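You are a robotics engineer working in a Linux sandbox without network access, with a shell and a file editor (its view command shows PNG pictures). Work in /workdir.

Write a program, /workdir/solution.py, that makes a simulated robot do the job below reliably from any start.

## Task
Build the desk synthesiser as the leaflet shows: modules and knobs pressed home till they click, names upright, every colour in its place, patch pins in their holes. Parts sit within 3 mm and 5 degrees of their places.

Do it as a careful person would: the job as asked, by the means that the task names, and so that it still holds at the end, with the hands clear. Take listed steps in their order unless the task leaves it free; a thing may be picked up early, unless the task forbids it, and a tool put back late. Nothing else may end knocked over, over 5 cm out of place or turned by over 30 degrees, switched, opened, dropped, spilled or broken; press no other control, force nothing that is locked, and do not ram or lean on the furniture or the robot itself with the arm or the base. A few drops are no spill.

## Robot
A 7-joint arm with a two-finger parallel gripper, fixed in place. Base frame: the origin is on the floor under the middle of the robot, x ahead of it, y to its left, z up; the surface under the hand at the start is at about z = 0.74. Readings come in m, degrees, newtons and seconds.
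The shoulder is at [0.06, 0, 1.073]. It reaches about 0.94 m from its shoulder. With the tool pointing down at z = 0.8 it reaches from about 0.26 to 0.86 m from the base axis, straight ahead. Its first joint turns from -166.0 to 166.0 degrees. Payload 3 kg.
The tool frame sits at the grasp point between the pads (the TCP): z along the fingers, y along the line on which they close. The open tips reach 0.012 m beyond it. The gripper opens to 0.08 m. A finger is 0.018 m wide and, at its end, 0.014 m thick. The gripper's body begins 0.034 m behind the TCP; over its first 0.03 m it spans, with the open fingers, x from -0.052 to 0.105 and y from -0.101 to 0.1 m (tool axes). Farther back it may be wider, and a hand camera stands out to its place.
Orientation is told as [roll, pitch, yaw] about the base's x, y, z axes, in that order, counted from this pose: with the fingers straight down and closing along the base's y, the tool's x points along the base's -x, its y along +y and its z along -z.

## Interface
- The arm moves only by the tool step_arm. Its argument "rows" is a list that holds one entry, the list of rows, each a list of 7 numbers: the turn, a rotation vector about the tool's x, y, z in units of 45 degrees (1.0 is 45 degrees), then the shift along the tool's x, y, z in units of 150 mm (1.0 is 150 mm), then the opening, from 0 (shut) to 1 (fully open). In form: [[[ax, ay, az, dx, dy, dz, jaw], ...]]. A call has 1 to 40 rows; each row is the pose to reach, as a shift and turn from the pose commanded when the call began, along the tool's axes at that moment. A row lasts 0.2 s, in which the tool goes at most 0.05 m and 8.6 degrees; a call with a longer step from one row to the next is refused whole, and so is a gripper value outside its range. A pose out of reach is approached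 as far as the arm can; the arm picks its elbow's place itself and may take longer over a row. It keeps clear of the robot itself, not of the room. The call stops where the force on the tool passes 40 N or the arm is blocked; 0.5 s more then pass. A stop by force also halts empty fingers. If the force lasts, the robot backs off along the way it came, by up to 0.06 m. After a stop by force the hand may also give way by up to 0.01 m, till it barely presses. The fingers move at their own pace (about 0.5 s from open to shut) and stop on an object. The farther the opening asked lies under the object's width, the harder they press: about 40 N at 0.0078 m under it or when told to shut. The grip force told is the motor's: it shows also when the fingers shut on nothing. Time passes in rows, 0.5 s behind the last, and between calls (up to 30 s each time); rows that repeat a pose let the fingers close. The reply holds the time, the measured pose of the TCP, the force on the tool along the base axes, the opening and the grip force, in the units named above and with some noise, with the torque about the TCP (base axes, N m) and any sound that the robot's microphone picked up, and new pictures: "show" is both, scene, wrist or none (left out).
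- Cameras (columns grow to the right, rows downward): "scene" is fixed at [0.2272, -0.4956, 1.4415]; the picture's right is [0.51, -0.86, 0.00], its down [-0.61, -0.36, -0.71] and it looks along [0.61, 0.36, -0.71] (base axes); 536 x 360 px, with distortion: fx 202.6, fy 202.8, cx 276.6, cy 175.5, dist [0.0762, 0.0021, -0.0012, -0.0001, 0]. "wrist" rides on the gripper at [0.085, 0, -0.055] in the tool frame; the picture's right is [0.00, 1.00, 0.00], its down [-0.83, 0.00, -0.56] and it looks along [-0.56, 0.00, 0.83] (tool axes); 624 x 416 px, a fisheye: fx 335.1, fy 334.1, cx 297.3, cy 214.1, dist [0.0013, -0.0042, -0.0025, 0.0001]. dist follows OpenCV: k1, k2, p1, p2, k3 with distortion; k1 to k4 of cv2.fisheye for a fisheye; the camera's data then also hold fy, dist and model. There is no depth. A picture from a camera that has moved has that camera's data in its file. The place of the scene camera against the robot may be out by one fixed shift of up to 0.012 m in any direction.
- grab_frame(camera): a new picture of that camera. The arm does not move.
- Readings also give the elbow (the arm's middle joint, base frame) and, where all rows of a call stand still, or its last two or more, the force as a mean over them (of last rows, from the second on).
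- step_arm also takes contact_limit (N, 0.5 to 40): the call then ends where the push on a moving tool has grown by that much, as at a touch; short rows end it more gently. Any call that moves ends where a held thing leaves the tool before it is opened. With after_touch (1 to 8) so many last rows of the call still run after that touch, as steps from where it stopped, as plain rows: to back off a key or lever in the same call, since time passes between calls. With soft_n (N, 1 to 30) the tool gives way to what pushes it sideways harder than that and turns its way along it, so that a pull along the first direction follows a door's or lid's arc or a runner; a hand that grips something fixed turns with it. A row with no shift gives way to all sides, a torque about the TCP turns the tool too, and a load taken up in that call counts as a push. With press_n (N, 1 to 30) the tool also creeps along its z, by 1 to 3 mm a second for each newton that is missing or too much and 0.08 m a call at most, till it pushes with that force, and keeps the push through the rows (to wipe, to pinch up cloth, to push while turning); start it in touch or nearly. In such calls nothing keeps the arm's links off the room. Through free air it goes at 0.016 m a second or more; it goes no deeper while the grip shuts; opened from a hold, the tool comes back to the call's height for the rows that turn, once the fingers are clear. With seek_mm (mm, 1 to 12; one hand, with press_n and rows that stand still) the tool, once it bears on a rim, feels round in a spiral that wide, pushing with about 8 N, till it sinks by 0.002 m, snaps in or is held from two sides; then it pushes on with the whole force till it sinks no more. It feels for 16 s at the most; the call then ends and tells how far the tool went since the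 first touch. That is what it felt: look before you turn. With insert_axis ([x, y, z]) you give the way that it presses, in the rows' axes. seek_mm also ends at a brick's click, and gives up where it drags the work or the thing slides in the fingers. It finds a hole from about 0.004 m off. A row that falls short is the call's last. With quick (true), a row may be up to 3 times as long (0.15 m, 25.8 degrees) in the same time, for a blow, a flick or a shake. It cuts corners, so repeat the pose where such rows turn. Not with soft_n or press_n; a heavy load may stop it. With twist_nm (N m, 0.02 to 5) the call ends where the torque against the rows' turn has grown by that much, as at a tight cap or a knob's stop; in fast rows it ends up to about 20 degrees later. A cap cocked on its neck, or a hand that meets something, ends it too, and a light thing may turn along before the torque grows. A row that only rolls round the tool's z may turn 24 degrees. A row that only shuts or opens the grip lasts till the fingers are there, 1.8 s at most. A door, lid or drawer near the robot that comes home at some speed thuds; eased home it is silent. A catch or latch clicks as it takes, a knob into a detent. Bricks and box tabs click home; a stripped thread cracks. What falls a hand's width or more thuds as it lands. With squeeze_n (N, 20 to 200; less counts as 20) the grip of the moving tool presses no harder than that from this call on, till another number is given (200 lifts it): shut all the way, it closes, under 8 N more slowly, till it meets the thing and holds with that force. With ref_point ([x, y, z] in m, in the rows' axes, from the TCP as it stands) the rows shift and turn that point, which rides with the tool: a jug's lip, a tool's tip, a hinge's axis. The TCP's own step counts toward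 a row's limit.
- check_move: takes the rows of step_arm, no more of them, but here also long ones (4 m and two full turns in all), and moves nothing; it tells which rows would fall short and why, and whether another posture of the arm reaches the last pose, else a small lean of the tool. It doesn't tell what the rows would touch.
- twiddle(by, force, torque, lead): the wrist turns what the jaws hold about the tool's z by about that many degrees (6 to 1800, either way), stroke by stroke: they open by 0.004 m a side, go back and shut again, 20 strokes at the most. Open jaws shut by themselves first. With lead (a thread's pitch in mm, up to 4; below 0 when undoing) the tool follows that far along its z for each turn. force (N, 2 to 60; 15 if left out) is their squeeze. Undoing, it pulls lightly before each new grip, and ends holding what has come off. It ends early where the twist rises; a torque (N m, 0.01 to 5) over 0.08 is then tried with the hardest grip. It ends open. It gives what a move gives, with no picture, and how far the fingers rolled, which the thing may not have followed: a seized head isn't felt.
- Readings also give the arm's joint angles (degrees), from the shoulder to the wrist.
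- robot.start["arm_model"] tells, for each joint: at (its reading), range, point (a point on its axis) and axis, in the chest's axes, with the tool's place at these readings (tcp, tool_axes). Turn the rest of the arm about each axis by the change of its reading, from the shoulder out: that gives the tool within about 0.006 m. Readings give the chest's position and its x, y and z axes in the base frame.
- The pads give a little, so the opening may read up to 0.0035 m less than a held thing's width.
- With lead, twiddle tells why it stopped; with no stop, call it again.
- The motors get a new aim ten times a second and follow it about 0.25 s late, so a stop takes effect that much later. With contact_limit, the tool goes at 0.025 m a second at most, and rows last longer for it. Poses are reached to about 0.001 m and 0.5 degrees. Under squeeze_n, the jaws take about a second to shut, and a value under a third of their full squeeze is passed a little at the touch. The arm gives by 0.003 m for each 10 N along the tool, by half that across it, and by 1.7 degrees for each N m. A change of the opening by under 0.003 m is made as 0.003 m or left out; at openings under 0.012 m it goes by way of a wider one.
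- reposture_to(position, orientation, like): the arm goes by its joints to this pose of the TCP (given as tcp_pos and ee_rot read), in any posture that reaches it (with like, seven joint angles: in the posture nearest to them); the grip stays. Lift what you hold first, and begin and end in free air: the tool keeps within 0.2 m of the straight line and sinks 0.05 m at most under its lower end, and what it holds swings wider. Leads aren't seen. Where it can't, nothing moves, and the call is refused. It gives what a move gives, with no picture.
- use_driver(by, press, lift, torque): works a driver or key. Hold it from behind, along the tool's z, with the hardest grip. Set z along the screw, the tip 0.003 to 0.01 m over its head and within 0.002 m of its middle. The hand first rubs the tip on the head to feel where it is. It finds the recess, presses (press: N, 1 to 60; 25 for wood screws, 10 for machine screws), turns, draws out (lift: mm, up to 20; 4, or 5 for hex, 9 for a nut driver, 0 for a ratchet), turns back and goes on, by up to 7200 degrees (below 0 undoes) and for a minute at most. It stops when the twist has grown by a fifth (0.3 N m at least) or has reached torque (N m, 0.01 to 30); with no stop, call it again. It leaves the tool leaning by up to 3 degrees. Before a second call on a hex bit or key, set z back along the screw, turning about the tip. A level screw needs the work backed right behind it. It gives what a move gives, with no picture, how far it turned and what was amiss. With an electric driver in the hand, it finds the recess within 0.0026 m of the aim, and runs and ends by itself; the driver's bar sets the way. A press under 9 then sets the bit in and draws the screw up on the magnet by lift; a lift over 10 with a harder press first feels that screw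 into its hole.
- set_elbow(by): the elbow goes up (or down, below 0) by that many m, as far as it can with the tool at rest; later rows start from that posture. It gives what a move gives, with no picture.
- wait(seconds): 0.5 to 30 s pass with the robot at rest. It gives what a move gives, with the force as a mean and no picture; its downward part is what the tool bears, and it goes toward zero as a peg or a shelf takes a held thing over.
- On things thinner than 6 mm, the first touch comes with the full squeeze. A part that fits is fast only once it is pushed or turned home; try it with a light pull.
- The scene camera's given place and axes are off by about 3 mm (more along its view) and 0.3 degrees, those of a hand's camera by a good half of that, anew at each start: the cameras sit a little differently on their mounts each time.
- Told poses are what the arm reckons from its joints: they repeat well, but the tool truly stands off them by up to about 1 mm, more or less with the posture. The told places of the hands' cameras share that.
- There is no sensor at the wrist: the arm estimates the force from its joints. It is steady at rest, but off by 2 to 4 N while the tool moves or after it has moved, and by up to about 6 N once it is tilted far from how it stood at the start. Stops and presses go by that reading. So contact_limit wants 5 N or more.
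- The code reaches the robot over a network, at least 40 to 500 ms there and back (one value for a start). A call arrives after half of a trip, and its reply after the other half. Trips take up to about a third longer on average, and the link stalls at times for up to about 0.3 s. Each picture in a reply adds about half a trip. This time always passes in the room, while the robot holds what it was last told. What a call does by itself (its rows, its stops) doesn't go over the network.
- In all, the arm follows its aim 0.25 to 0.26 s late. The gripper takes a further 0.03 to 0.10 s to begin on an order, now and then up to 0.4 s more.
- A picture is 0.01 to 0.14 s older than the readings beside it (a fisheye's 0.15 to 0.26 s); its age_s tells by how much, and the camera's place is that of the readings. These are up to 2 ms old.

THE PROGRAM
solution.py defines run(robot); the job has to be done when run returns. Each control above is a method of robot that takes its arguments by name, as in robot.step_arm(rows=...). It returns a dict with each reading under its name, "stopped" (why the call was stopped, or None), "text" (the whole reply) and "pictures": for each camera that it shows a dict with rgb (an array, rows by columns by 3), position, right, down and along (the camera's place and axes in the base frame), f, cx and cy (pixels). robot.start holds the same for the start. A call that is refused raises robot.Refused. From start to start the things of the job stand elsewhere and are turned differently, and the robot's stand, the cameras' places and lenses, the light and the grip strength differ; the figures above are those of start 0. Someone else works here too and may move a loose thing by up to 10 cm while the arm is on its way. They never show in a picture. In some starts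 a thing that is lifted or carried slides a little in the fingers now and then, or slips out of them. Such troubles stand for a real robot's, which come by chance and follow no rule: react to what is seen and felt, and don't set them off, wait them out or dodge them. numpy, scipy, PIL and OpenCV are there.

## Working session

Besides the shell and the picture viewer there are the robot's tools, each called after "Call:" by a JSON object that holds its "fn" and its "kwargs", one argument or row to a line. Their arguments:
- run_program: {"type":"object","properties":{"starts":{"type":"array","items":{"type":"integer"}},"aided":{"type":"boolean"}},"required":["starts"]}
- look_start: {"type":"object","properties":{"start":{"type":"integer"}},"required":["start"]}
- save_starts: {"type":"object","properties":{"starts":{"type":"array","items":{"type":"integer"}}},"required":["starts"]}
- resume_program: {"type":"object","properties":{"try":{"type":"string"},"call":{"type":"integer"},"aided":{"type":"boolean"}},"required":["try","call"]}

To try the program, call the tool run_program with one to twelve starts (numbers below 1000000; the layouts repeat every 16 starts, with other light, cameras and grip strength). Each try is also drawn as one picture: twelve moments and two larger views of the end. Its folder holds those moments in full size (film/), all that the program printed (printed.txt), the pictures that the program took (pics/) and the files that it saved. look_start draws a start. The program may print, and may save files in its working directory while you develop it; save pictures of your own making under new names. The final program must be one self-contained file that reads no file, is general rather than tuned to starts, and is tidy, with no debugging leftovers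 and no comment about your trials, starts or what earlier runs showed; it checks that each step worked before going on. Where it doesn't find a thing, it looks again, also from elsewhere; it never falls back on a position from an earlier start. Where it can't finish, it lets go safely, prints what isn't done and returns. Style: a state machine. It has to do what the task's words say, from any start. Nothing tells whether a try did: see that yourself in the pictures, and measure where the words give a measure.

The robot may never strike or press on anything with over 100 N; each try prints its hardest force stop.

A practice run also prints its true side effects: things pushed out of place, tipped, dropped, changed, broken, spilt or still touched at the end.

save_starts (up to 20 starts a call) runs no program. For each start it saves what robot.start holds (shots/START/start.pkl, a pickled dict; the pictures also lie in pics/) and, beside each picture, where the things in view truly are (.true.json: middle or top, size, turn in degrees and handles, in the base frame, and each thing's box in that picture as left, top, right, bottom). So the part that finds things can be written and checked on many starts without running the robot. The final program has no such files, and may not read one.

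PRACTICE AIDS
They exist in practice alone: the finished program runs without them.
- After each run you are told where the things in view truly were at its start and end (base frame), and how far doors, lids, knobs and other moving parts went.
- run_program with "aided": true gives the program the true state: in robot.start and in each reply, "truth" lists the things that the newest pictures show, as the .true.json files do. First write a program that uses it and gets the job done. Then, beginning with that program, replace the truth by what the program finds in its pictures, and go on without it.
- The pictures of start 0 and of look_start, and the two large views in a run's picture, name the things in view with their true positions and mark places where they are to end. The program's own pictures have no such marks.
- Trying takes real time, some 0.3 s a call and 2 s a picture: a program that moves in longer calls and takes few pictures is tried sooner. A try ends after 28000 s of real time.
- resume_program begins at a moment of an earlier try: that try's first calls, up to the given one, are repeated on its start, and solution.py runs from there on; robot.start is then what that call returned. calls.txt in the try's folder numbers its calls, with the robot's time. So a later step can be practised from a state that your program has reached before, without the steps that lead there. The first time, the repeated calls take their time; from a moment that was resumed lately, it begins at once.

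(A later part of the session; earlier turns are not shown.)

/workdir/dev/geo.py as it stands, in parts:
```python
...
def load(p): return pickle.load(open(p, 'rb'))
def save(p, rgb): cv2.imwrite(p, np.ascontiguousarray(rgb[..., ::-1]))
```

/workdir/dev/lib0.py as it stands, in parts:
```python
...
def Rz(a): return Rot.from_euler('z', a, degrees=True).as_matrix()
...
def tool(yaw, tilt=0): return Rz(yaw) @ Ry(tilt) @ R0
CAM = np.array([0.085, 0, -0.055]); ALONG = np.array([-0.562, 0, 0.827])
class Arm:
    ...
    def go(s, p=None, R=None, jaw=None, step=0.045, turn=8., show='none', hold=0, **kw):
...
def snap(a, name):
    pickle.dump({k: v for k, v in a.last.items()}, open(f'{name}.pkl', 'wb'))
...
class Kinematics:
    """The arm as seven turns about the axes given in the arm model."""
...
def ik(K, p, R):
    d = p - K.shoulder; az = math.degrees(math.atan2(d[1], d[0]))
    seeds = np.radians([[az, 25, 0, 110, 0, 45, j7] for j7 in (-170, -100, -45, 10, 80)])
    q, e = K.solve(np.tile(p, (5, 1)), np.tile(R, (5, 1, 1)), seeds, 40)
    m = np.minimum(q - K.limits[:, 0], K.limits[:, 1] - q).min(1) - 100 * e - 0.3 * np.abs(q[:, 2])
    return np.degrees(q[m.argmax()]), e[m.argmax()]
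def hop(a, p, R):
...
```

Call:
{"fn": "run_program", "kwargs": {
  "starts": [15],
  "aided": true
}}

```text
start 15: the program ran to its end; ended at 123 s after 70 calls; force stops 2, the hardest at 40 N; side effects: none; picture: runs/006_start15/film.png
truly, at the start (base frame, m): synthesiser case middle [0.64, -0.135, 0.762], turned -90.0 degrees; patch pin middle [0.743, -0.24, 0.746], turned -33.0 degrees; patch pin middle [0.626, -0.513, 0.754], turned -165.0 degrees; patch pin middle [0.648, -0.437, 0.752], turned 162.0 degrees; patch pin middle [0.751, -0.31, 0.746], turned -127.0 degrees; patch pin middle [0.774, -0.498, 0.756], turned 97.0 degrees; patch pin middle [0.831, -0.32, 0.746], turned 36.0 degrees; oscillator module middle [0.69, 0.195, 0.769], turned -90.0 degrees; filter module middle [0.54, 0.12, 0.769], turned -90.0 degrees; envelope module middle [0.69, 0.27, 0.769], turned -90.0 degrees; echo module middle [0.54, 0.27, 0.769], turned -90.0 degrees; output module middle [0.69, 0.12, 0.769], turned -90.0 degrees; round knob middle [0.574, -0.373, 0.754], turned -132.0 degrees; round knob middle [0.56, -0.435, 0.754], turned 0.0 degrees; round knob middle [0.503, -0.456, 0.754], turned -80.0 degrees; round knob middle [0.459, -0.301, 0.748], turned 29.0 degrees
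truly, at the end (base frame, m): synthesiser case middle [0.64, -0.135, 0.762], turned -90.0 degrees; patch pin middle [0.626, -0.513, 0.754], turned -165.0 degrees; patch pin middle [0.646, -0.436, 0.752], turned 162.0 degrees; patch pin middle [0.751, -0.31, 0.746], turned -127.0 degrees; patch pin middle [0.774, -0.498, 0.756], turned 97.0 degrees; patch pin middle [0.831, -0.32, 0.746], turned 36.0 degrees; oscillator module middle [0.69, 0.195, 0.769], turned -90.0 degrees; filter module middle [0.64, -0.039, 0.777], turned -90.0 degrees; envelope module middle [0.69, 0.27, 0.769], turned -90.0 degrees; echo module middle [0.54, 0.27, 0.769], turned -90.0 degrees; output module middle [0.69, 0.12, 0.769], turned -90.0 degrees; round knob middle [0.574, -0.373, 0.754], turned -132.0 degrees; round knob middle [0.617, -0.37, 0.754], turned -4.0 degrees; round knob middle [0.503, -0.456, 0.754], turned -80.0 degrees; round knob middle [0.459, -0.301, 0.748], turned 29.0 degrees; round knob middle [0.491, -0.421, 0.754], turned 73.0 degrees
.5 [0.6383, -0.0401, 0.8277] [0.0, -0.1, 0.6] F [-0.6, 0.0, -1.3] w 0.0087 36.6 ['stops so far: 2, the hardest at 40 N']
touch 87.3 [0.6387, -0.0401, 0.8201] [0.0, 0.0, 0.5] F [0.9, 0.5, 0.8] w 0.0087 37.4 ['stops so far: 2, the hardest at 40 N', 'stopped in row 4: the force on the tool chang']
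push 88.9 [0.639, -0.0399, 0.8198] [0.1, 0.0, 0.6] F [1.6, 2.0, 3.9] w 0.0087 37.1 ['stops so far: 2, the hardest at 40 N']
push 90.4 [0.6393, -0.0394, 0.8195] [0.0, 0.1, 0.5] F [1.7, 2.4, 5.9] w 0.0087 36.4 ['stops so far: 2, the hardest at 40 N']
push 91.9 [0.6393, -0.0397, 0.8141] [0.1, -0.2, 0.4] F [0.7, 2.0, 1.2] w 0.0087 37.6 ['stops so far: 2, the hardest at 40 N']
push 93.4 [0.6392, -0.0394, 0.8126] [0.1, -0.2, 0.4] F [0.6, 3.0, 1.7] w 0.0087 37.6 ['stops so far: 2, the hardest at 40 N']
off 96.6 [0.6377, -0.0397, 0.8694] [0.1, -0.2, 0.4] F [-1.6, 1.2, 1.3] w 0.0315 0.0 ['stops so far: 2, the hardest at 40 N']
at knob 100.7 [0.5597, -0.435, 0.7617] [0.0, -0.2, 0.2] F [-1.3, 2.1, 1.3] w 0.0357 0.1 ['stops so far: 2, the hardest at 40 N']
grip 102.4 [0.5597, -0.435, 0.7618] [0.0, -0.2, 0.2] F [-1.4, 2.0, 1.3] w 0.0 28.6 ['stops so far: 2, the hardest at 40 N']
lift 104.2 [0.5603, -0.4349, 0.8697] [0.0, -0.2, 0.2] F [-0.9, 0.1, 0.4] w 0.0 28.5 ['stops so far: 2, the hardest at 40 N']
over 107.7 [0.6039, -0.0399, 0.8197] [0.0, -0.1, -0.1] F [-1.8, 3.2, 0.3] w 0.0 28.6 ['stops so far: 2, the hardest at 40 N']
touch 109.6 [0.604, -0.04, 0.8081] [0.0, -0.1, -0.1] F [-1.2, 1.8, 3.1] w 0.0 28.3 ['stops so far: 2, the hardest at 40 N', 'stopped in row 6: the force on the tool chang']
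push 111.2 [0.6039, -0.0399, 0.8078] [0.0, -0.1, -0.1] F [-2.7, 2.0, 6.4] w 0.0 29.1 ['stops so far: 2, the hardest at 40 N']
push 112.7 [0.6039, -0.0399, 0.8075] [0.0, -0.2, -0.1] F [-4.4, 2.0, 10.9] w 0.0 29.1 ['stops so far: 2, the hardest at 40 N']
push 114.2 [0.604, -0.0399, 0.8074] [0.0, -0.2, -0.1] F [-6.2, 2.3, 15.5] w 0.0 28.8 ['stops so far: 2, the hardest at 40 N']
push 115.8 [0.604, -0.0399, 0.8074] [0.0, -0.3, -0.1] F [-8.0, 2.4, 20.0] w 0.0 28.8 ['stops so far: 2, the hardest at 40 N']
push 117.3 [0.6041, -0.0399, 0.8073] [0.0, -0.3, -0.1] F [-9.7, 2.5, 24.4] w 0.0 28.3 ['stops so far: 2, the hardest at 40 N']
push 118.8 [0.6042, -0.0398, 0.807] [0.0, -0.3, -0.1] F [-10.9, 2.8, 27.3] w 0.0 29.1 ['heard: snap', 'stops so far: 2, the hardest at 40 N']
off 122.9 [0.6047, -0.0404, 0.8694] [0.1, 0.0, -0.1] F [-1.0, 1.9, -0.2] w 0.0361 0.1 ['stops so far: 2, the hardest at 40 N']
```

```bash
cd /workdir; cat runs/006_start15/printed.txt | head -50
```

```text
hop 1.7 [0.4698, -0.1005, 0.9503] [0.1, 0.1, 0.0] F [-2.0, 2.0, 1.5] w 0.0802 0.1 []
[-14. -10.   1. 150.   0.  40. -14.] [-13.6, -10.4, -0.2, 150.4, 0.1, 40.1, -13.8]
hop 4.9 [0.4602, -0.1001, 0.8596] [0.0, 0.1, 0.0] F [-1.2, 0.0, 1.6] w 0.0194 0.0 []
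[-17.   2.   3. 154.  -0.  24. -14.] [-13.5, 2.3, -0.5, 154.0, 0.0, 23.8, -14.1]
TOUCH 0 0 8.6 [0.4602, -0.1004, 0.7523] [0.0, 0.1, 0.0] F [-0.1, -0.6, 2.2] w 0.0194 0.1 ['stopped in row 10: the force on the tool chan']
hop 12.1 [0.4597, -0.1004, 0.8598] [0.1, 15.0, 90.2] F [-1.4, 1.8, 0.5] w 0.0194 0.1 []
[-12.   2.  -1. 154. -37.  25. -70.] [-15.8, 2.4, 2.3, 153.7, -37.0, 24.9, -69.8]
TOUCH 90 15 15.7 [0.4604, -0.0993, 0.7542] [0.1, 15.0, 90.1] F [-1.2, -0.3, 1.7] w 0.0194 0.0 ['stopped in row 9: the force on the tool chang']
hop 18.3 [0.4604, -0.1001, 0.86] [0.0, 25.0, 89.9] F [0.4, 2.5, 0.7] w 0.0194 0.0 []
[-12.   3.   2. 152. -53.  31. -53.] [-10.3, 3.2, -0.1, 152.0, -53.3, 31.3, -52.6]
TOUCH 90 25 21.8 [0.4599, -0.0997, 0.7546] [0.0, 25.0, 89.9] F [-0.6, 1.0, 3.5] w 0.0194 0.0 ['stops so far: 1, the hardest at 40 N', 'stopped in row 9: the force on the tool passed its limit at 40 N (the readings are from after the stop); the commanded pose is now the measured one']
hop 24.3 [0.4601, -0.0999, 0.8599] [0.3, 34.8, 90.0] F [-1.6, 0.9, 1.0] w 0.0194 0.1 ['stops so far: 1, the hardest at 40 N']
[ -7.   5.   1. 150. -63.  40. -41.] [-9.2, 4.7, 3.2, 150.3, -62.6, 40.0, -41.2]
TOUCH 90 35 29.7 [0.4601, -0.1, 0.7553] [-0.1, 35.2, 89.8] F [-0.4, 0.9, 1.2] w 0.0194 0.1 ['stops so far: 1, the hardest at 40 N', 'stopped in row 19: the force on the tool chan']
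hop 32.2 [0.4598, -0.1004, 0.8602] [-0.3, 44.8, 89.8] F [-1.0, 1.5, 1.8] w 0.0194 0.2 ['stops so far: 1, the hardest at 40 N']
[ -2.   7.   1. 149. -69.  49. -32.] [-3.9, 7.1, 2.7, 148.9, -69.0, 49.4, -32.2]
TOUCH 90 45 37.5 [0.4596, -0.1003, 0.755] [0.1, 45.0, 90.3] F [-2.9, 2.5, 4.5] w 0.0194 0.1 ['stops so far: 1, the hardest at 40 N', 'stopped in row 19: the force on the tool chan']
hop 42.3 [0.4604, -0.04, 0.86] [-0.1, -20.1, 89.9] F [-0.4, 1.2, 2.0] w 0.0194 0.0 ['stops so far: 1, the hardest at 40 N']
[  -8.    3.   -2.  152.   36.   35. -131.] [-15.6, 2.8, 6.0, 151.5, 36.1, 34.6, -131.1]
TOUCH 90 -20 45.8 [0.46, -0.0396, 0.7544] [0.0, -20.1, 89.9] F [-0.1, -0.3, 0.6] w 0.0194 0.0 ['stops so far: 2, the hardest at 40 N', 'stopped in row 9: the force on the tool passed its limit at 40 N (the readings are from after the stop); the commanded pose is now the measured one']
hop 48.3 [0.4601, -0.0401, 0.8599] [0.1, -34.8, 90.2] F [1.1, 2.0, 2.1] w 0.0194 0.1 ['stops so far: 2, the hardest at 40 N']
[ -16.    7.   -0.  147.   47.   48. -145.] [-19.9, 6.6, 4.0, 146.8, 46.6, 48.2, -144.5]
TOUCH 90 -35 53.7 [0.46, -0.0404, 0.7551] [0.2, -34.8, 90.1] F [-2.9, 1.0, 3.9] w 0.0194 0.1 ['stops so far: 2, the hardest at 40 N', 'stopped in row 19: the force on the tool chan']
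hop 56.1 [0.4603, -0.0402, 0.8598] [-0.1, -45.1, 90.1] F [-1.1, 0.8, 0.7] w 0.0194 0.0 ['stops so far: 2, the hardest at 40 N']
[ -21.   10.    0.  144.   51.   58. -151.] [-19.3, 10.4, -1.0, 143.5, 51.6, 58.4, -151.2]
TOUCH 90 -45 60.6 [0.4601, -0.04, 0.7727] [-0.1, -44.9, 90.0] F [0.6, 1.4, 2.5] w 0.0194 0.1 ['stops so far: 2, the hardest at 40 N', 'stopped in row 14: the force on the tool chan']
hop 62.9 [0.4602, -0.0397, 0.86] [-0.1, -54.9, 90.2] F [-0.1, -0.1, 2.4] w 0.0194 0.1 ['stops so far: 2, the hardest at 40 N']
[ -25.   15.    1.  140.   54.   68. -155.] [-22.9, 15.0, -1.3, 139.9, 53.9, 68.1, -155.5]
TOUCH 90 -55 66.5 [0.4602, -0.0398, 0.7897] [0.2, -54.9, 90.0] F [-1.2, 0.1, 0.2] w 0.0194 0.0 ['stops so far: 2, the hardest at 40 N', 'stopped in row 10: the force on the tool chan']
hop 68.8 [0.4603, -0.0398, 0.8602] [0.0, -64.6, 90.2] F [-2.0, -1.3, 1.7] w 0.0194 0.0 ['stops so far: 2, the hardest at 40 N']
[ -29.   20.    1.  136.   55.   77. -159.] [-28.2, 20.1, 0.7, 136.3, 55.0, 76.9, -158.5]
TOUCH 90 -65 71.3 [0.4599, -0.0404, 0.8096] [0.3, -64.7, 89.9] F [-1.8, 1.2, 2.8] w 0.0194 0.0 ['stops so far: 2, the hardest at 40 N', 'stopped in row 5: the force on the tool chang']
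at tab 79.1 [0.5396, 0.1209, 0.7892] [0.0, 0.0, 0.0] F [-2.0, 1.4, 1.6] w 0.0315 0.0 ['stops so far: 2, the hardest at 40 N']
grip 80.8 [0.5396, 0.1209, 0.7893] [0.0, -0.1, 0.0] F [-1.6, 2.0, 1.6] w 0.0087 37.2 ['stops so far: 2, the hardest at 40 N']
lift 82.4 [0.5389, 0.1201, 0.8598] [0.0, 0.0, 0.0] F [-0.3, 0.3, -1.6] w 0.0087 37.0 ['stops so far: 2, the hardest at 40 N']
over 85.5 [0.6383, -0.0401, 0.8277] [0.0, -0.1, 0.6] F [-0.6, 0.0, -1.3] w 0.0087 36.6 ['stops so far: 2, the hardest at 40 N']
touch 87.3 [0.6387, -0.0401, 0.8201] [0.0, 0.0, 0.5] F [0.9, 0.5, 0.8] w 0.0087 37.4 ['stops so far: 2, the hardest at 40 N', 'stopped in row 4: the force on the tool chang']
push 88.9 [0.639, -0.0399, 0.8198] [0.1, 0.0, 0.6] F [1.6, 2.0, 3.9] w 0.0087 37.1 ['stops so far: 2, the hardest at 40 N']
push 90.4 [0.6393, -0.0394, 0.8195] [0.0, 0.1, 0.5] F [1.7, 2.4, 5.9] w 0.0087 36.4 ['stops so far: 2, the hardest at 40 N']
push 91.9 [0.6393, -0.0397, 0.8141] [0.1, -0.2, 0.4] F [0.7, 2.0, 1.2] w 0.0087 37.6 ['stops so far: 2, the hardest at 40 N']
push 93.4 [0.6392, -0.0394, 0.8126] [0.1, -0.2, 0.4] F [0.6, 3.0, 1.7] w 0.0087 37.6 ['stops so far: 2, the hardest at 40 N']
off 96.6 [0.6377, -0.0397, 0.8694] [0.1, -0.2, 0.4] F [-1.6, 1.2, 1.3] w 0.0315 0.0 ['stops so far: 2, the hardest at 40 N']
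at knob 100.7 [0.5597, -0.435, 0.7617] [0.0, -0.2, 0.2] F [-1.3, 2.1, 1.3] w 0.0357 0.1 ['stops so far: 2, the hardest at 40 N']
grip 102.4 [0.5597, -0.435, 0.7618] [0.0, -0.2, 0.2] F [-1.4, 2.0, 1.3] w 0.0 28.6 ['stops so far: 2, the hardest at 40 N']
lift 104.2 [0.5603, -0.4349, 0.8697] [0.0, -0.2, 0.2] F [-0.9, 0.1, 0.4] w 0.0 28.5 ['stops so far: 2, the hardest at 40 N']
over 107.7 [0.6039, -0.0399, 0.8197] [0.0, -0.1, -0.1] F [-1.8, 3.2, 0.3] w 0.0 28.6 ['stops so far: 2, the hardest at 40 N']
touch 109.6 [0.604, -0.04, 0.8081] [0.0, -0.1, -0.1] F [-1.2, 1.8, 3.1] w 0.0 28.3 ['stops so far: 2, the hardest at 40 N', 'stopped in row 6: the force on the tool chang']
push 111.2 [0.6039, -0.0399, 0.8078] [0.0, -0.1, -0.1] F [-2.7, 2.0, 6.4] w 0.0 29.1 ['stops so far: 2, the hardest at 40 N']
push 112.7 [0.6039, -0.0399, 0.8075] [0.0, -0.2, -0.1] F [-4.4, 2.0, 10.9] w 0.0 29.1 ['stops so far: 2, the hardest at 40 N']
push 114.2 [0.604, -0.0399, 0.8074] [0.0, -0.2, -0.1] F [-6.2, 2.3, 15.5] w 0.0 28.8 ['stops so far: 2, the hardest at 40 N']
```

```bash
cd /workdir/dev && python3 -c "
from geo import *
D='../runs/006_start15/'
def g(n,c='wrist'): return cv2.resize(load(D+n+'.pkl')['pictures'][c]['rgb'],(624,416))
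L=[g('grip'),g('lift'),g('over'),g('off'),g('kgrip'),g('klift'),g('koff'),g('touch45','scene'),g('touch-45','scene')]
save('../v/a.png',np.vstack([np.hstack(L[i*3:i*3+3]) for i in range(3)]))
for n in ['off','kgrip','koff']:
    print(n,[(t['name'],t['centre'],t['tilt']) for t in load(D+n+'.pkl')['truth'] if 'knob' in t['name'] or 'filter' in t['name']])
"
```

```text
off [('filter module', [0.64, -0.039, 0.778], 0), ('round knob', [0.574, -0.373, 0.754], 0), ('round knob', [0.56, -0.435, 0.754], 0), ('round knob', [0.503, -0.456, 0.754], 0), ('round knob', [0.459, -0.301, 0.748], 0)]
kgrip [('filter module', [0.64, -0.039, 0.778], 0), ('round knob', [0.574, -0.373, 0.754], 0), ('round knob', [0.617, -0.37, 0.754], 0), ('round knob', [0.503, -0.456, 0.754], 0), ('round knob', [0.459, -0.301, 0.748], 0), ('round knob', [0.491, -0.421, 0.754], 0), ('round knob', [0.621, -0.569, 0.748], 0), ('round knob', [0.496, -0.266, 0.748], 0), ('round knob', [0.629, -0.482, 0.754], 0)]
koff [('filter module', [0.64, -0.039, 0.777], 0), ('round knob', [0.574, -0.373, 0.754], 0), ('round knob', [0.617, -0.37, 0.754], 0), ('round knob', [0.503, -0.456, 0.754], 0), ('round knob', [0.459, -0.301, 0.748], 0), ('round knob', [0.491, -0.421, 0.754], 0)]
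```

View /workdir/v/a.png

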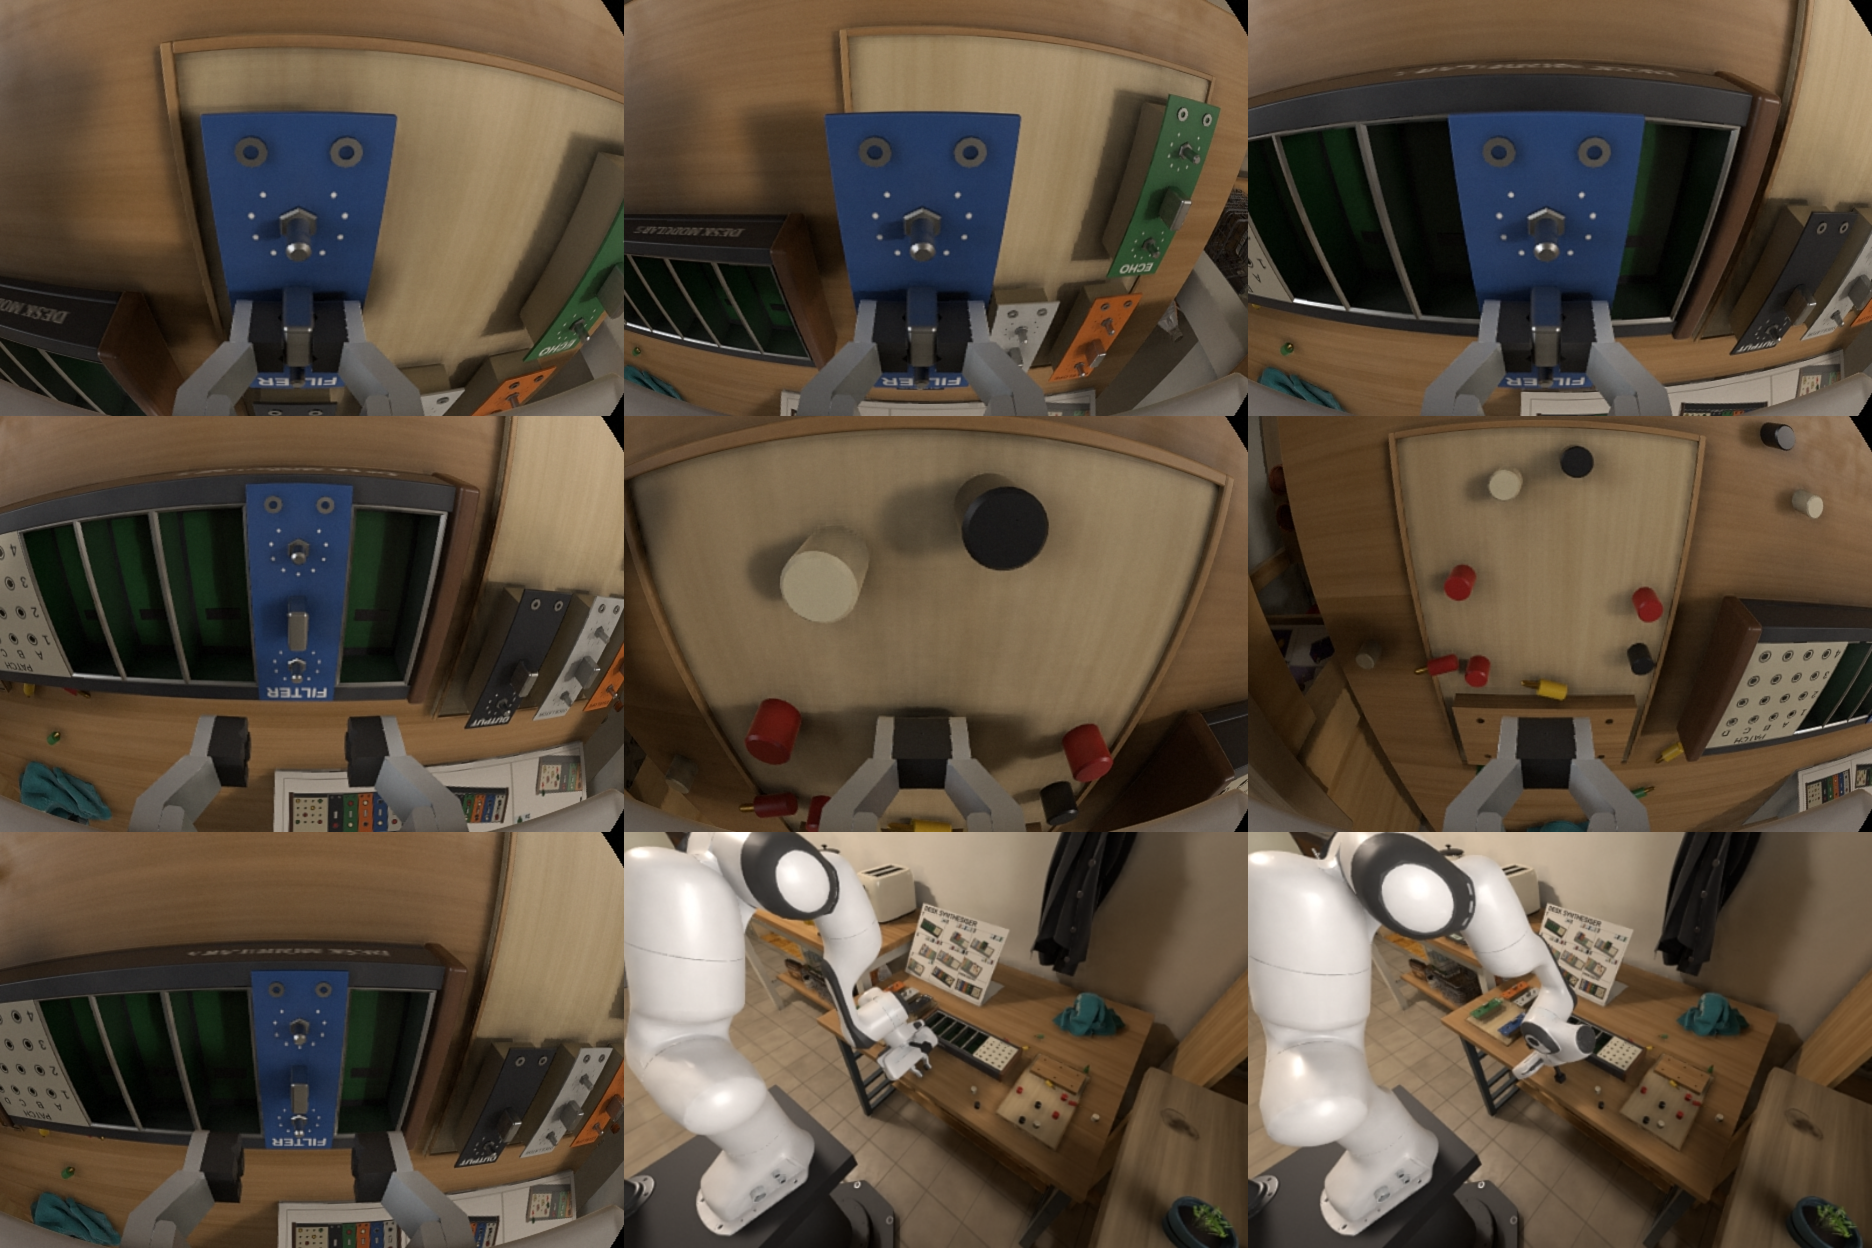

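```bash
cd /workdir && cat dev/lib0.py > solution.py && cat >> solution.py <<'E'

def view(a, name, target, ryaw, tilt, dist):
    if not hasattr(a, 'K'): a.K = Kinematics(a.r.start)
    target = np.array(target); az = math.degrees(math.atan2(target[1], target[0] - 0.06))
    for t in (tilt, tilt - 10, tilt - 20, tilt - 30):
        R = tool(az + ryaw, t); p = target - R @ ALONG * dist - R @ CAM
        q, e = ik(a.K, p, R)
        if e < 1e-3 and q[3] > 40: break
    else:
        print('skip', name); return
    hop(a, p, R); a.go(show='wrist'); snap(a, name)
    for t in a.last['truth']: a.T[(t['name'], tuple(t['centre']))] = t
def run(robot):
    a = Arm(robot); a.T = {}
    for i, az in enumerate([-45, -10, 25, 60]):
        d = np.array([math.cos(math.radians(az)), math.sin(math.radians(az)), 0])
        view(a, f'over{i}', np.array([0.06, 0, 0.74]) + 0.68 * d, 0, 15, 0.52)
    T = {t['name']: t for t in a.T.values()}
    o = T['oscillator module']; yaw = o['yaw'] + 90
    F = Rz(yaw); O = np.array(o['centre']); O[2] = 0
    P = O + F @ np.array([0.195, -0.17, 0.775])
    view(a, 'leaf', P, 0, -10, 0.24)
    view(a, 'mod0', O + F @ np.array([-0.0, 0, 0.77]), 0, 15, 0.28)
    view(a, 'mod1', O + F @ np.array([-0.14, 0, 0.77]), 0, 15, 0.28)
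    c = T['synthesiser case']; P = np.array(c['centre']) + Rz(c['yaw']) @ np.array([0.11, -0.01, 0.019])
    for i, (y, t, d) in enumerate([(0, 20, 0.26), (-70, 0, 0.18), (70, 10, 0.2), (170, 10, 0.2)]):
        view(a, f'cal{i}', P, y, t, d)
    for i, (x, y) in enumerate([(-0.12, -0.5), (0.08, -0.5), (0.08, -0.7), (-0.12, -0.7)]):
        view(a, f'sur{i}', O + F @ np.array([x, y, 0.745]), 0, 10, 0.3)
    view(a, 'sur4', O + F @ np.array([0.02, -0.66, 0.745]), 40, 0, 0.2)
    view(a, 'sur5', O + F @ np.array([0.05, -0.55, 0.745]), -30, 0, 0.19)
    pickle.dump(list(a.T.values()), open('truth.pkl', 'wb'))
E
```

```text
(no output)
```

Call:
{"fn": "run_program", "kwargs": {
  "starts": [16,17,18,19,20,21,22,23],
  "aided": true
}}

```text
start 16: the program ran to its end; ended at 63 s after 34 calls; force stops 0; side effects: none; picture: runs/007_start16/film.png
truly, at the start (base frame, m): synthesiser case middle [0.468, 0.357, 0.762], turned -142.0 degrees; patch pin middle [0.766, 0.284, 0.746], turned 30.0 degrees; patch pin middle [0.868, 0.085, 0.746], turned -34.0 degrees; patch pin middle [0.798, 0.046, 0.749], turned 24.0 degrees; patch pin middle [0.774, 0.211, 0.752], turned 59.0 degrees; patch pin middle [0.859, 0.167, 0.746], turned -140.0 degrees; patch pin middle [0.861, 0.208, 0.746], turned 16.0 degrees; oscillator module middle [0.324, 0.59, 0.769], turned -48.0 degrees; filter module middle [0.264, 0.434, 0.769], turned -48.0 degrees; envelope module middle [0.274, 0.646, 0.769], turned -48.0 degrees; echo module middle [0.163, 0.544, 0.769], turned -48.0 degrees; output module middle [0.375, 0.535, 0.769], turned -48.0 degrees; round knob middle [0.624, 0.225, 0.748], turned 118.0 degrees; round knob middle [0.668, 0.053, 0.754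], turned 45.0 degrees; round knob middle [0.616, 0.001, 0.754], turned -123.0 degrees; round knob middle [0.507, 0.128, 0.748], turned 110.0 degrees
truly, at the end (base frame, m): synthesiser case middle [0.468, 0.357, 0.762], turned -142.0 degrees; patch pin middle [0.766, 0.284, 0.746], turned 30.0 degrees; patch pin middle [0.868, 0.085, 0.746], turned -34.0 degrees; patch pin middle [0.798, 0.046, 0.749], turned 24.0 degrees; patch pin middle [0.774, 0.211, 0.752], turned 59.0 degrees; patch pin middle [0.859, 0.167, 0.746], turned -140.0 degrees; patch pin middle [0.861, 0.208, 0.746], turned 16.0 degrees; oscillator module middle [0.324, 0.59, 0.769], turned -48.0 degrees; filter module middle [0.264, 0.434, 0.769], turned -48.0 degrees; envelope module middle [0.274, 0.646, 0.769], turned -48.0 degrees; echo module middle [0.163, 0.544, 0.769], turned -48.0 degrees; output module middle [0.375, 0.535, 0.769], turned -48.0 degrees; round knob middle [0.624, 0.225, 0.748], turned 118.0 degrees; round knob middle [0.668, 0.053, 0.754], turned 45.0 degrees; round knob middle [0.616, 0.001, 0.754], turned -123.0 degrees; round knob middle [0.507, 0.128, 0.748], turned 110.0 degrees

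start 17: the program ran to its end; ended at 63 s after 34 calls; force stops 0; side effects: none; picture: runs/007_start17/film.png
truly, at the start (base frame, m): synthesiser case middle [0.517, 0.484, 0.762], turned -46.0 degrees; patch pin middle [0.739, 0.213, 0.752], turned 153.0 degrees; patch pin middle [0.767, 0.192, 0.752], turned 75.0 degrees; patch pin middle [0.649, 0.106, 0.754], turned 173.0 degrees; patch pin middle [0.691, 0.336, 0.752], turned 147.0 degrees; oscillator module middle [0.315, 0.732, 0.769], turned -45.0 degrees; filter module middle [0.262, 0.573, 0.769], turned -45.0 degrees; envelope module middle [0.262, 0.785, 0.769], turned -45.0 degrees; echo module middle [0.196, 0.631, 0.769], turned -13.0 degrees; output module middle [0.368, 0.679, 0.769], turned -45.0 degrees; round knob middle [0.528, 0.235, 0.748], turned -7.0 degrees; round knob middle [0.662, 0.17, 0.754], turned 102.0 degrees; round knob middle [0.882, 0.276, 0.748], turned 149.0 degrees; round knob middle [0.544, 0.301, 0.748], turned -81.0 degrees; round knob middle [0.697, 0.124, 0.754], turned 89.0 degrees; round knob middle [0.84, 0.189, 0.748], turned -139.0 degrees
truly, at the end (base frame, m): synthesiser case middle [0.517, 0.484, 0.762], turned -46.0 degrees; patch pin middle [0.723, 0.426, 0.746], turned 12.0 degrees; patch pin middle [0.739, 0.213, 0.752], turned 153.0 degrees; patch pin middle [0.767, 0.192, 0.752], turned 75.0 degrees; patch pin middle [0.775, 0.451, 0.746], turned -92.0 degrees; patch pin middle [0.649, 0.106, 0.754], turned 173.0 degrees; patch pin middle [0.691, 0.336, 0.752], turned 147.0 degrees; oscillator module middle [0.315, 0.732, 0.769], turned -45.0 degrees; filter module middle [0.262, 0.573, 0.769], turned -45.0 degrees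; envelope module middle [0.262, 0.785, 0.769], turned -45.0 degrees; echo module middle [0.196, 0.631, 0.769], turned -13.0 degrees; output module middle [0.368, 0.679, 0.769], turned -45.0 degrees; round knob middle [0.528, 0.235, 0.748], turned -7.0 degrees; round knob middle [0.662, 0.17, 0.754], turned 102.0 degrees; round knob middle [0.882, 0.276, 0.748], turned 149.0 degrees; round knob middle [0.544, 0.301, 0.748], turned -81.0 degrees

start 18: the program ran to its end; ended at 55 s after 34 calls; force stops 0; side effects: none; picture: runs/007_start18/film.png
truly, at the start (base frame, m): synthesiser case middle [0.439, 0.305, 0.762], turned -122.0 degrees; patch pin middle [0.745, 0.26, 0.746], turned 27.0 degrees; patch pin middle [0.761, -0.039, 0.746], turned 85.0 degrees; patch pin middle [0.761, 0.197, 0.746], turned -73.0 degrees; patch pin middle [0.695, 0.194, 0.755], turned 150.0 degrees; oscillator module middle [0.301, 0.565, 0.769], turned -48.0 degrees; filter module middle [0.241, 0.408, 0.769], turned -48.0 degrees; envelope module middle [0.25, 0.62, 0.769], turned -48.0 degrees; echo module middle [0.177, 0.49, 0.769], turned -167.0 degrees; output module middle [0.351, 0.509, 0.769], turned -48.0 degrees; round knob middle [0.556, 0.041, 0.754], turned -174.0 degrees; round knob middle [0.587, -0.075, 0.748], turned -27.0 degrees; round knob middle [0.644, -0.073, 0.754], turned 97.0 degrees; round knob middle [0.66, 0.111, 0.754], turned 166.0 degrees; round knob middle [0.632, -0.008, 0.754], turned 42.0 degrees; round knob middle [0.466, 0.065, 0.748], turned -83.0 degrees
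truly, at the end (base frame, m): synthesiser case middle [0.439, 0.305, 0.762], turned -122.0 degrees; patch pin middle [0.745, 0.26, 0.746], turned 27.0 degrees; patch pin middle [0.805, 0.057, 0.746], turned 130.0 degrees; patch pin middle [0.761, -0.039, 0.746], turned 85.0 degrees; patch pin middle [0.761, 0.197, 0.746], turned -73.0 degrees; patch pin middle [0.817, 0.1, 0.753], turned 67.0 degrees; patch pin middle [0.695, 0.194, 0.755], turned 150.0 degrees; oscillator module middle [0.301, 0.565, 0.769], turned -48.0 degrees; filter module middle [0.241, 0.408, 0.769], turned -48.0 degrees; envelope module middle [0.25, 0.62, 0.769], turned -48.0 degrees; echo module middle [0.177, 0.49, 0.769], turned -167.0 degrees; output module middle [0.351, 0.509, 0.769], turned -48.0 degrees; round knob middle [0.556, 0.041, 0.754], turned -174.0 degrees; round knob middle [0.587, -0.075, 0.748], turned -27.0 degrees; round knob middle [0.644, -0.073, 0.754], turned 97.0 degrees; round knob middle [0.66, 0.111, 0.754], turned 166.0 degrees
truly, parts that move: kitchen scale tare button slides from 0 (shut) to 2 (open) mm: -0 at the start, -0 to -0 on the way, -0 at the end

start 19: the program ran to its end; ended at 63 s after 34 calls; force stops 0; side effects: none; picture: runs/007_start19/film.png
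truly, at the start (base frame, m): synthesiser case middle [0.504, 0.364, 0.762], turned 134.0 degrees; patch pin middle [0.757, 0.251, 0.754], turned 139.0 degrees; patch pin middle [0.785, 0.073, 0.746], turned 160.0 degrees; patch pin middle [0.711, 0.07, 0.752], turned -62.0 degrees; patch pin middle [0.743, 0.306, 0.746], turned 36.0 degrees; patch pin middle [0.785, 0.17, 0.764], turned -45.0 degrees; patch pin middle [0.823, 0.252, 0.746], turned 1.0 degrees; oscillator module middle [0.279, 0.626, 0.769], turned -45.0 degrees; filter module middle [0.226, 0.467, 0.769], turned -45.0 degrees; envelope module middle [0.226, 0.679, 0.769], turned -45.0 degrees; echo module middle [0.158, 0.547, 0.769], turned 82.0 degrees; output module middle [0.332, 0.573, 0.769], turned -45.0 degrees; round knob middle [0.505, 0.19, 0.748], turned -142.0 degrees; round knob middle [0.842, 0.176, 0.748], turned 98.0 degrees; round knob middle [0.62, -0.001, 0.754], turned 57.0 degrees; round knob middle [0.545, 0.174, 0.748], turned -112.0 degrees
truly, at the end (base frame, m): synthesiser case middle [0.504, 0.364, 0.762], turned 134.0 degrees; patch pin middle [0.757, 0.251, 0.754], turned 139.0 degrees; patch pin middle [0.785, 0.073, 0.746], turned 160.0 degrees; patch pin middle [0.711, 0.07, 0.752], turned -62.0 degrees; patch pin middle [0.743, 0.306, 0.746], turned 36.0 degrees; patch pin middle [0.785, 0.17, 0.764], turned -45.0 degrees; patch pin middle [0.823, 0.252, 0.746], turned 1.0 degrees; oscillator module middle [0.279, 0.626, 0.769], turned -45.0 degrees; filter module middle [0.226, 0.467, 0.769], turned -45.0 degrees; envelope module middle [0.226, 0.679, 0.769], turned -45.0 degrees; echo module middle [0.158, 0.547, 0.769], turned 82.0 degrees; output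 module middle [0.332, 0.573, 0.769], turned -45.0 degrees; round knob middle [0.505, 0.19, 0.748], turned -142.0 degrees; round knob middle [0.842, 0.176, 0.748], turned 98.0 degrees; round knob middle [0.62, -0.001, 0.754], turned 57.0 degrees; round knob middle [0.545, 0.174, 0.748], turned -112.0 degrees

start 20: the program ran to its end; ended at 57 s after 34 calls; force stops 0; side effects: none; picture: runs/007_start20/film.png
truly, at the start (base frame, m): synthesiser case middle [0.494, 0.369, 0.762], turned -44.0 degrees; patch pin middle [0.718, 0.28, 0.752], turned 135.0 degrees; patch pin middle [0.788, 0.076, 0.746], turned -144.0 degrees; patch pin middle [0.73, 0.173, 0.752], turned 57.0 degrees; patch pin middle [0.707, 0.445, 0.746], turned 37.0 degrees; patch pin middle [0.848, 0.213, 0.752], turned 37.0 degrees; patch pin middle [0.733, 0.327, 0.756], turned -146.0 degrees; oscillator module middle [0.315, 0.661, 0.769], turned -45.0 degrees; filter module middle [0.262, 0.502, 0.769], turned -45.0 degrees; envelope module middle [0.262, 0.714, 0.769], turned -45.0 degrees; echo module middle [0.161, 0.571, 0.769], turned 14.0 degrees; output module middle [0.368, 0.608, 0.769], turned -45.0 degrees; round knob middle [0.646, 0.204, 0.754], turned -10.0 degrees; round knob middle [0.668, 0.124, 0.754], turned 45.0 degrees; round knob middle [0.672, 0.068, 0.754], turned 88.0 degrees; round knob middle [0.504, 0.182, 0.748], turned 170.0 degrees
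truly, at the end (base frame, m): synthesiser case middle [0.494, 0.369, 0.762], turned -44.0 degrees; patch pin middle [0.718, 0.28, 0.752], turned 135.0 degrees; patch pin middle [0.788, 0.076, 0.746], turned -144.0 degrees; patch pin middle [0.73, 0.173, 0.752], turned 57.0 degrees; patch pin middle [0.707, 0.445, 0.746], turned 37.0 degrees; patch pin middle [0.848, 0.213, 0.752], turned 37.0 degrees; patch pin middle [0.733, 0.327, 0.756], turned -146.0 degrees; oscillator module middle [0.315, 0.661, 0.769], turned -45.0 degrees; filter module middle [0.262, 0.502, 0.769], turned -45.0 degrees; envelope module middle [0.262, 0.714, 0.769], turned -45.0 degrees; echo module middle [0.161, 0.571, 0.769], turned 14.0 degrees; output module middle [0.368, 0.608, 0.769], turned -45.0 degrees; round knob middle [0.646, 0.204, 0.754], turned -10.0 degrees; round knob middle [0.668, 0.124, 0.754], turned 45.0 degrees; round knob middle [0.672, 0.068, 0.754], turned 88.0 degrees; round knob middle [0.504, 0.182, 0.748], turned 170.0 degrees

start 21: the program ran to its end; ended at 58 s after 34 calls; force stops 0; side effects: none; picture: runs/007_start21/film.png
truly, at the start (base frame, m): synthesiser case middle [0.481, 0.347, 0.762], turned 69.0 degrees; patch pin middle [0.734, 0.297, 0.746], turned -174.0 degrees; patch pin middle [0.81, 0.052, 0.746], turned -18.0 degrees; patch pin middle [0.703, 0.261, 0.746], turned 84.0 degrees; patch pin middle [0.696, -0.002, 0.752], turned -20.0 degrees; patch pin middle [0.822, 0.252, 0.746], turned -117.0 degrees; oscillator module middle [0.32, 0.597, 0.769], turned -43.0 degrees; filter module middle [0.273, 0.436, 0.769], turned -43.0 degrees; envelope module middle [0.265, 0.648, 0.769], turned -43.0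 degrees; echo module middle [0.186, 0.507, 0.769], turned -46.0 degrees; output module middle [0.375, 0.546, 0.769], turned -43.0 degrees; round knob middle [0.501, 0.085, 0.748], turned -30.0 degrees; round knob middle [0.654, 0.059, 0.754], turned 155.0 degrees; round knob middle [0.703, -0.099, 0.748], turned -123.0 degrees; round knob middle [0.59, 0.18, 0.748], turned -27.0 degrees; round knob middle [0.691, 0.021, 0.754], turned 118.0 degrees
truly, at the end (base frame, m): synthesiser case middle [0.481, 0.347, 0.762], turned 69.0 degrees; patch pin middle [0.734, 0.297, 0.746], turned -174.0 degrees; patch pin middle [0.855, 0.085, 0.746], turned 135.0 degrees; patch pin middle [0.81, 0.052, 0.746], turned -18.0 degrees; patch pin middle [0.703, 0.261, 0.746], turned 84.0 degrees; patch pin middle [0.696, -0.002, 0.752], turned -20.0 degrees; patch pin middle [0.822, 0.252, 0.746], turned -117.0 degrees; oscillator module middle [0.32, 0.597, 0.769], turned -43.0 degrees; filter module middle [0.273, 0.436, 0.769], turned -43.0 degrees; envelope module middle [0.265, 0.648, 0.769], turned -43.0 degrees; echo module middle [0.186, 0.507, 0.769], turned -46.0 degrees; output module middle [0.375, 0.546, 0.769], turned -43.0 degrees; round knob middle [0.654, 0.059, 0.754], turned 155.0 degrees; round knob middle [0.703, -0.099, 0.748], turned -123.0 degrees; round knob middle [0.59, 0.18, 0.748], turned -27.0 degrees; round knob middle [0.691, 0.021, 0.754], turned 118.0 degrees
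truly, parts that move: kitchen scale tare button slides from 0 (shut) to 2 (open) mm: -0 at the start, -0 to -0 on the way, -0 at the end

start 22: the program ran to its end; ended at 72 s after 34 calls; force stops 0; side effects: none; picture: runs/007_start22/film.png
truly, at the start (base frame, m): synthesiser case middle [0.443, 0.308, 0.762], turned -46.0 degrees; patch pin middle [0.722, 0.238, 0.746], turned -109.0 degrees; patch pin middle [0.785, 0.06, 0.746], turned -3.0 degrees; patch pin middle [0.719, 0.04, 0.746], turned 166.0 degrees; patch pin middle [0.673, 0.239, 0.754], turned 70.0 degrees; patch pin middle [0.799, 0.19, 0.746], turned 10.0 degrees; patch pin middle [0.625, 0.3, 0.746], turned -161.0 degrees; oscillator module middle [0.264, 0.606, 0.769], turned -45.0 degrees; filter module middle [0.211, 0.447, 0.769], turned -45.0 degrees; envelope module middle [0.211, 0.659, 0.769], turned -45.0 degrees; echo module middle [0.118, 0.541, 0.77], turned -100.0 degrees; output module middle [0.317, 0.553, 0.769], turned -45.0 degrees; round knob middle [0.616, 0.1, 0.754], turned -168.0 degrees; round knob middle [0.598, 0.053, 0.754], turned 45.0 degrees; round knob middle [0.527, -0.016, 0.748], turned 57.0 degrees; round knob middle [0.447, 0.096, 0.748], turned -146.0 degrees
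truly, at the end (base frame, m): synthesiser case middle [0.443, 0.308, 0.762], turned -46.0 degrees; patch pin middle [0.722, 0.238, 0.746], turned -109.0 degrees; patch pin middle [0.785, 0.06, 0.746], turned -3.0 degrees; patch pin middle [0.719, 0.04, 0.746], turned 166.0 degrees; patch pin middle [0.673, 0.239, 0.754], turned 70.0 degrees; patch pin middle [0.799, 0.19, 0.746], turned 10.0 degrees; patch pin middle [0.625, 0.3, 0.746], turned -161.0 degrees; oscillator module middle [0.264, 0.606, 0.769], turned -45.0 degrees; filter module middle [0.211, 0.447, 0.769], turned -45.0 degrees; envelope module middle [0.211, 0.659, 0.769], turned -45.0 degrees; echo module middle [0.118, 0.541, 0.77], turned -100.0 degrees; output module middle [0.317, 0.553, 0.769], turned -45.0 degrees; round knob middle [0.616, 0.1, 0.754], turned -168.0 degrees; round knob middle [0.598, 0.053, 0.754], turned 45.0 degrees; round knob middle [0.527, -0.016, 0.748], turned 57.0 degrees; round knob middle [0.447, 0.096, 0.748], turned -146.0 degrees

start 23: the program ran to its end; ended at 59 s after 34 calls; force stops 0; side effects: none; picture: runs/007_start23/film.png
truly, at the start (base frame, m): synthesiser case middle [0.309, 0.431, 0.762], turned 51.0 degrees; patch pin middle [0.581, 0.285, 0.752], turned 135.0 degrees; patch pin middle [0.66, 0.068, 0.746], turned 122.0 degrees; patch pin middle [0.658, 0.141, 0.756], turned 151.0 degrees; patch pin middle [0.546, 0.396, 0.746], turned -8.0 degrees; patch pin middle [0.679, 0.205, 0.764], turned -45.0 degrees; patch pin middle [0.506, 0.367, 0.746], turned 136.0 degrees; oscillator module middle [0.202, 0.7, 0.769], turned -44.0 degrees; filter module middle [0.151, 0.54, 0.769], turned -44.0 degrees;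 envelope module middle [0.148, 0.752, 0.769], turned -44.0 degrees; echo module middle [0.042, 0.622, 0.769], turned -41.0 degrees; output module middle [0.256, 0.647, 0.769], turned -44.0 degrees; round knob middle [0.446, 0.098, 0.754], turned 29.0 degrees; round knob middle [0.532, 0.036, 0.754], turned 163.0 degrees; round knob middle [0.732, 0.17, 0.748], turned 37.0 degrees; round knob middle [0.451, 0.219, 0.748], turned -6.0 degrees
truly, at the end (base frame, m): synthesiser case middle [0.309, 0.431, 0.762], turned 51.0 degrees; patch pin middle [0.581, 0.285, 0.752], turned 135.0 degrees; patch pin middle [0.66, 0.068, 0.746], turned 122.0 degrees; patch pin middle [0.658, 0.141, 0.756], turned 151.0 degrees; patch pin middle [0.546, 0.396, 0.746], turned -8.0 degrees; patch pin middle [0.679, 0.205, 0.764], turned -45.0 degrees; patch pin middle [0.506, 0.367, 0.746], turned 136.0 degrees; oscillator module middle [0.202, 0.7, 0.769], turned -44.0 degrees; filter module middle [0.151, 0.54, 0.769], turned -44.0 degrees; envelope module middle [0.148, 0.752, 0.769], turned -44.0 degrees; echo module middle [0.042, 0.622, 0.769], turned -41.0 degrees; output module middle [0.256, 0.647, 0.769], turned -44.0 degrees; round knob middle [0.532, 0.036, 0.754], turned 163.0 degrees; round knob middle [0.732, 0.17, 0.748], turned 37.0 degrees; round knob middle [0.451, 0.219, 0.748], turned -6.0 degrees; round knob middle [0.698, 0.156, 0.748], turned -112.0 degrees
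```

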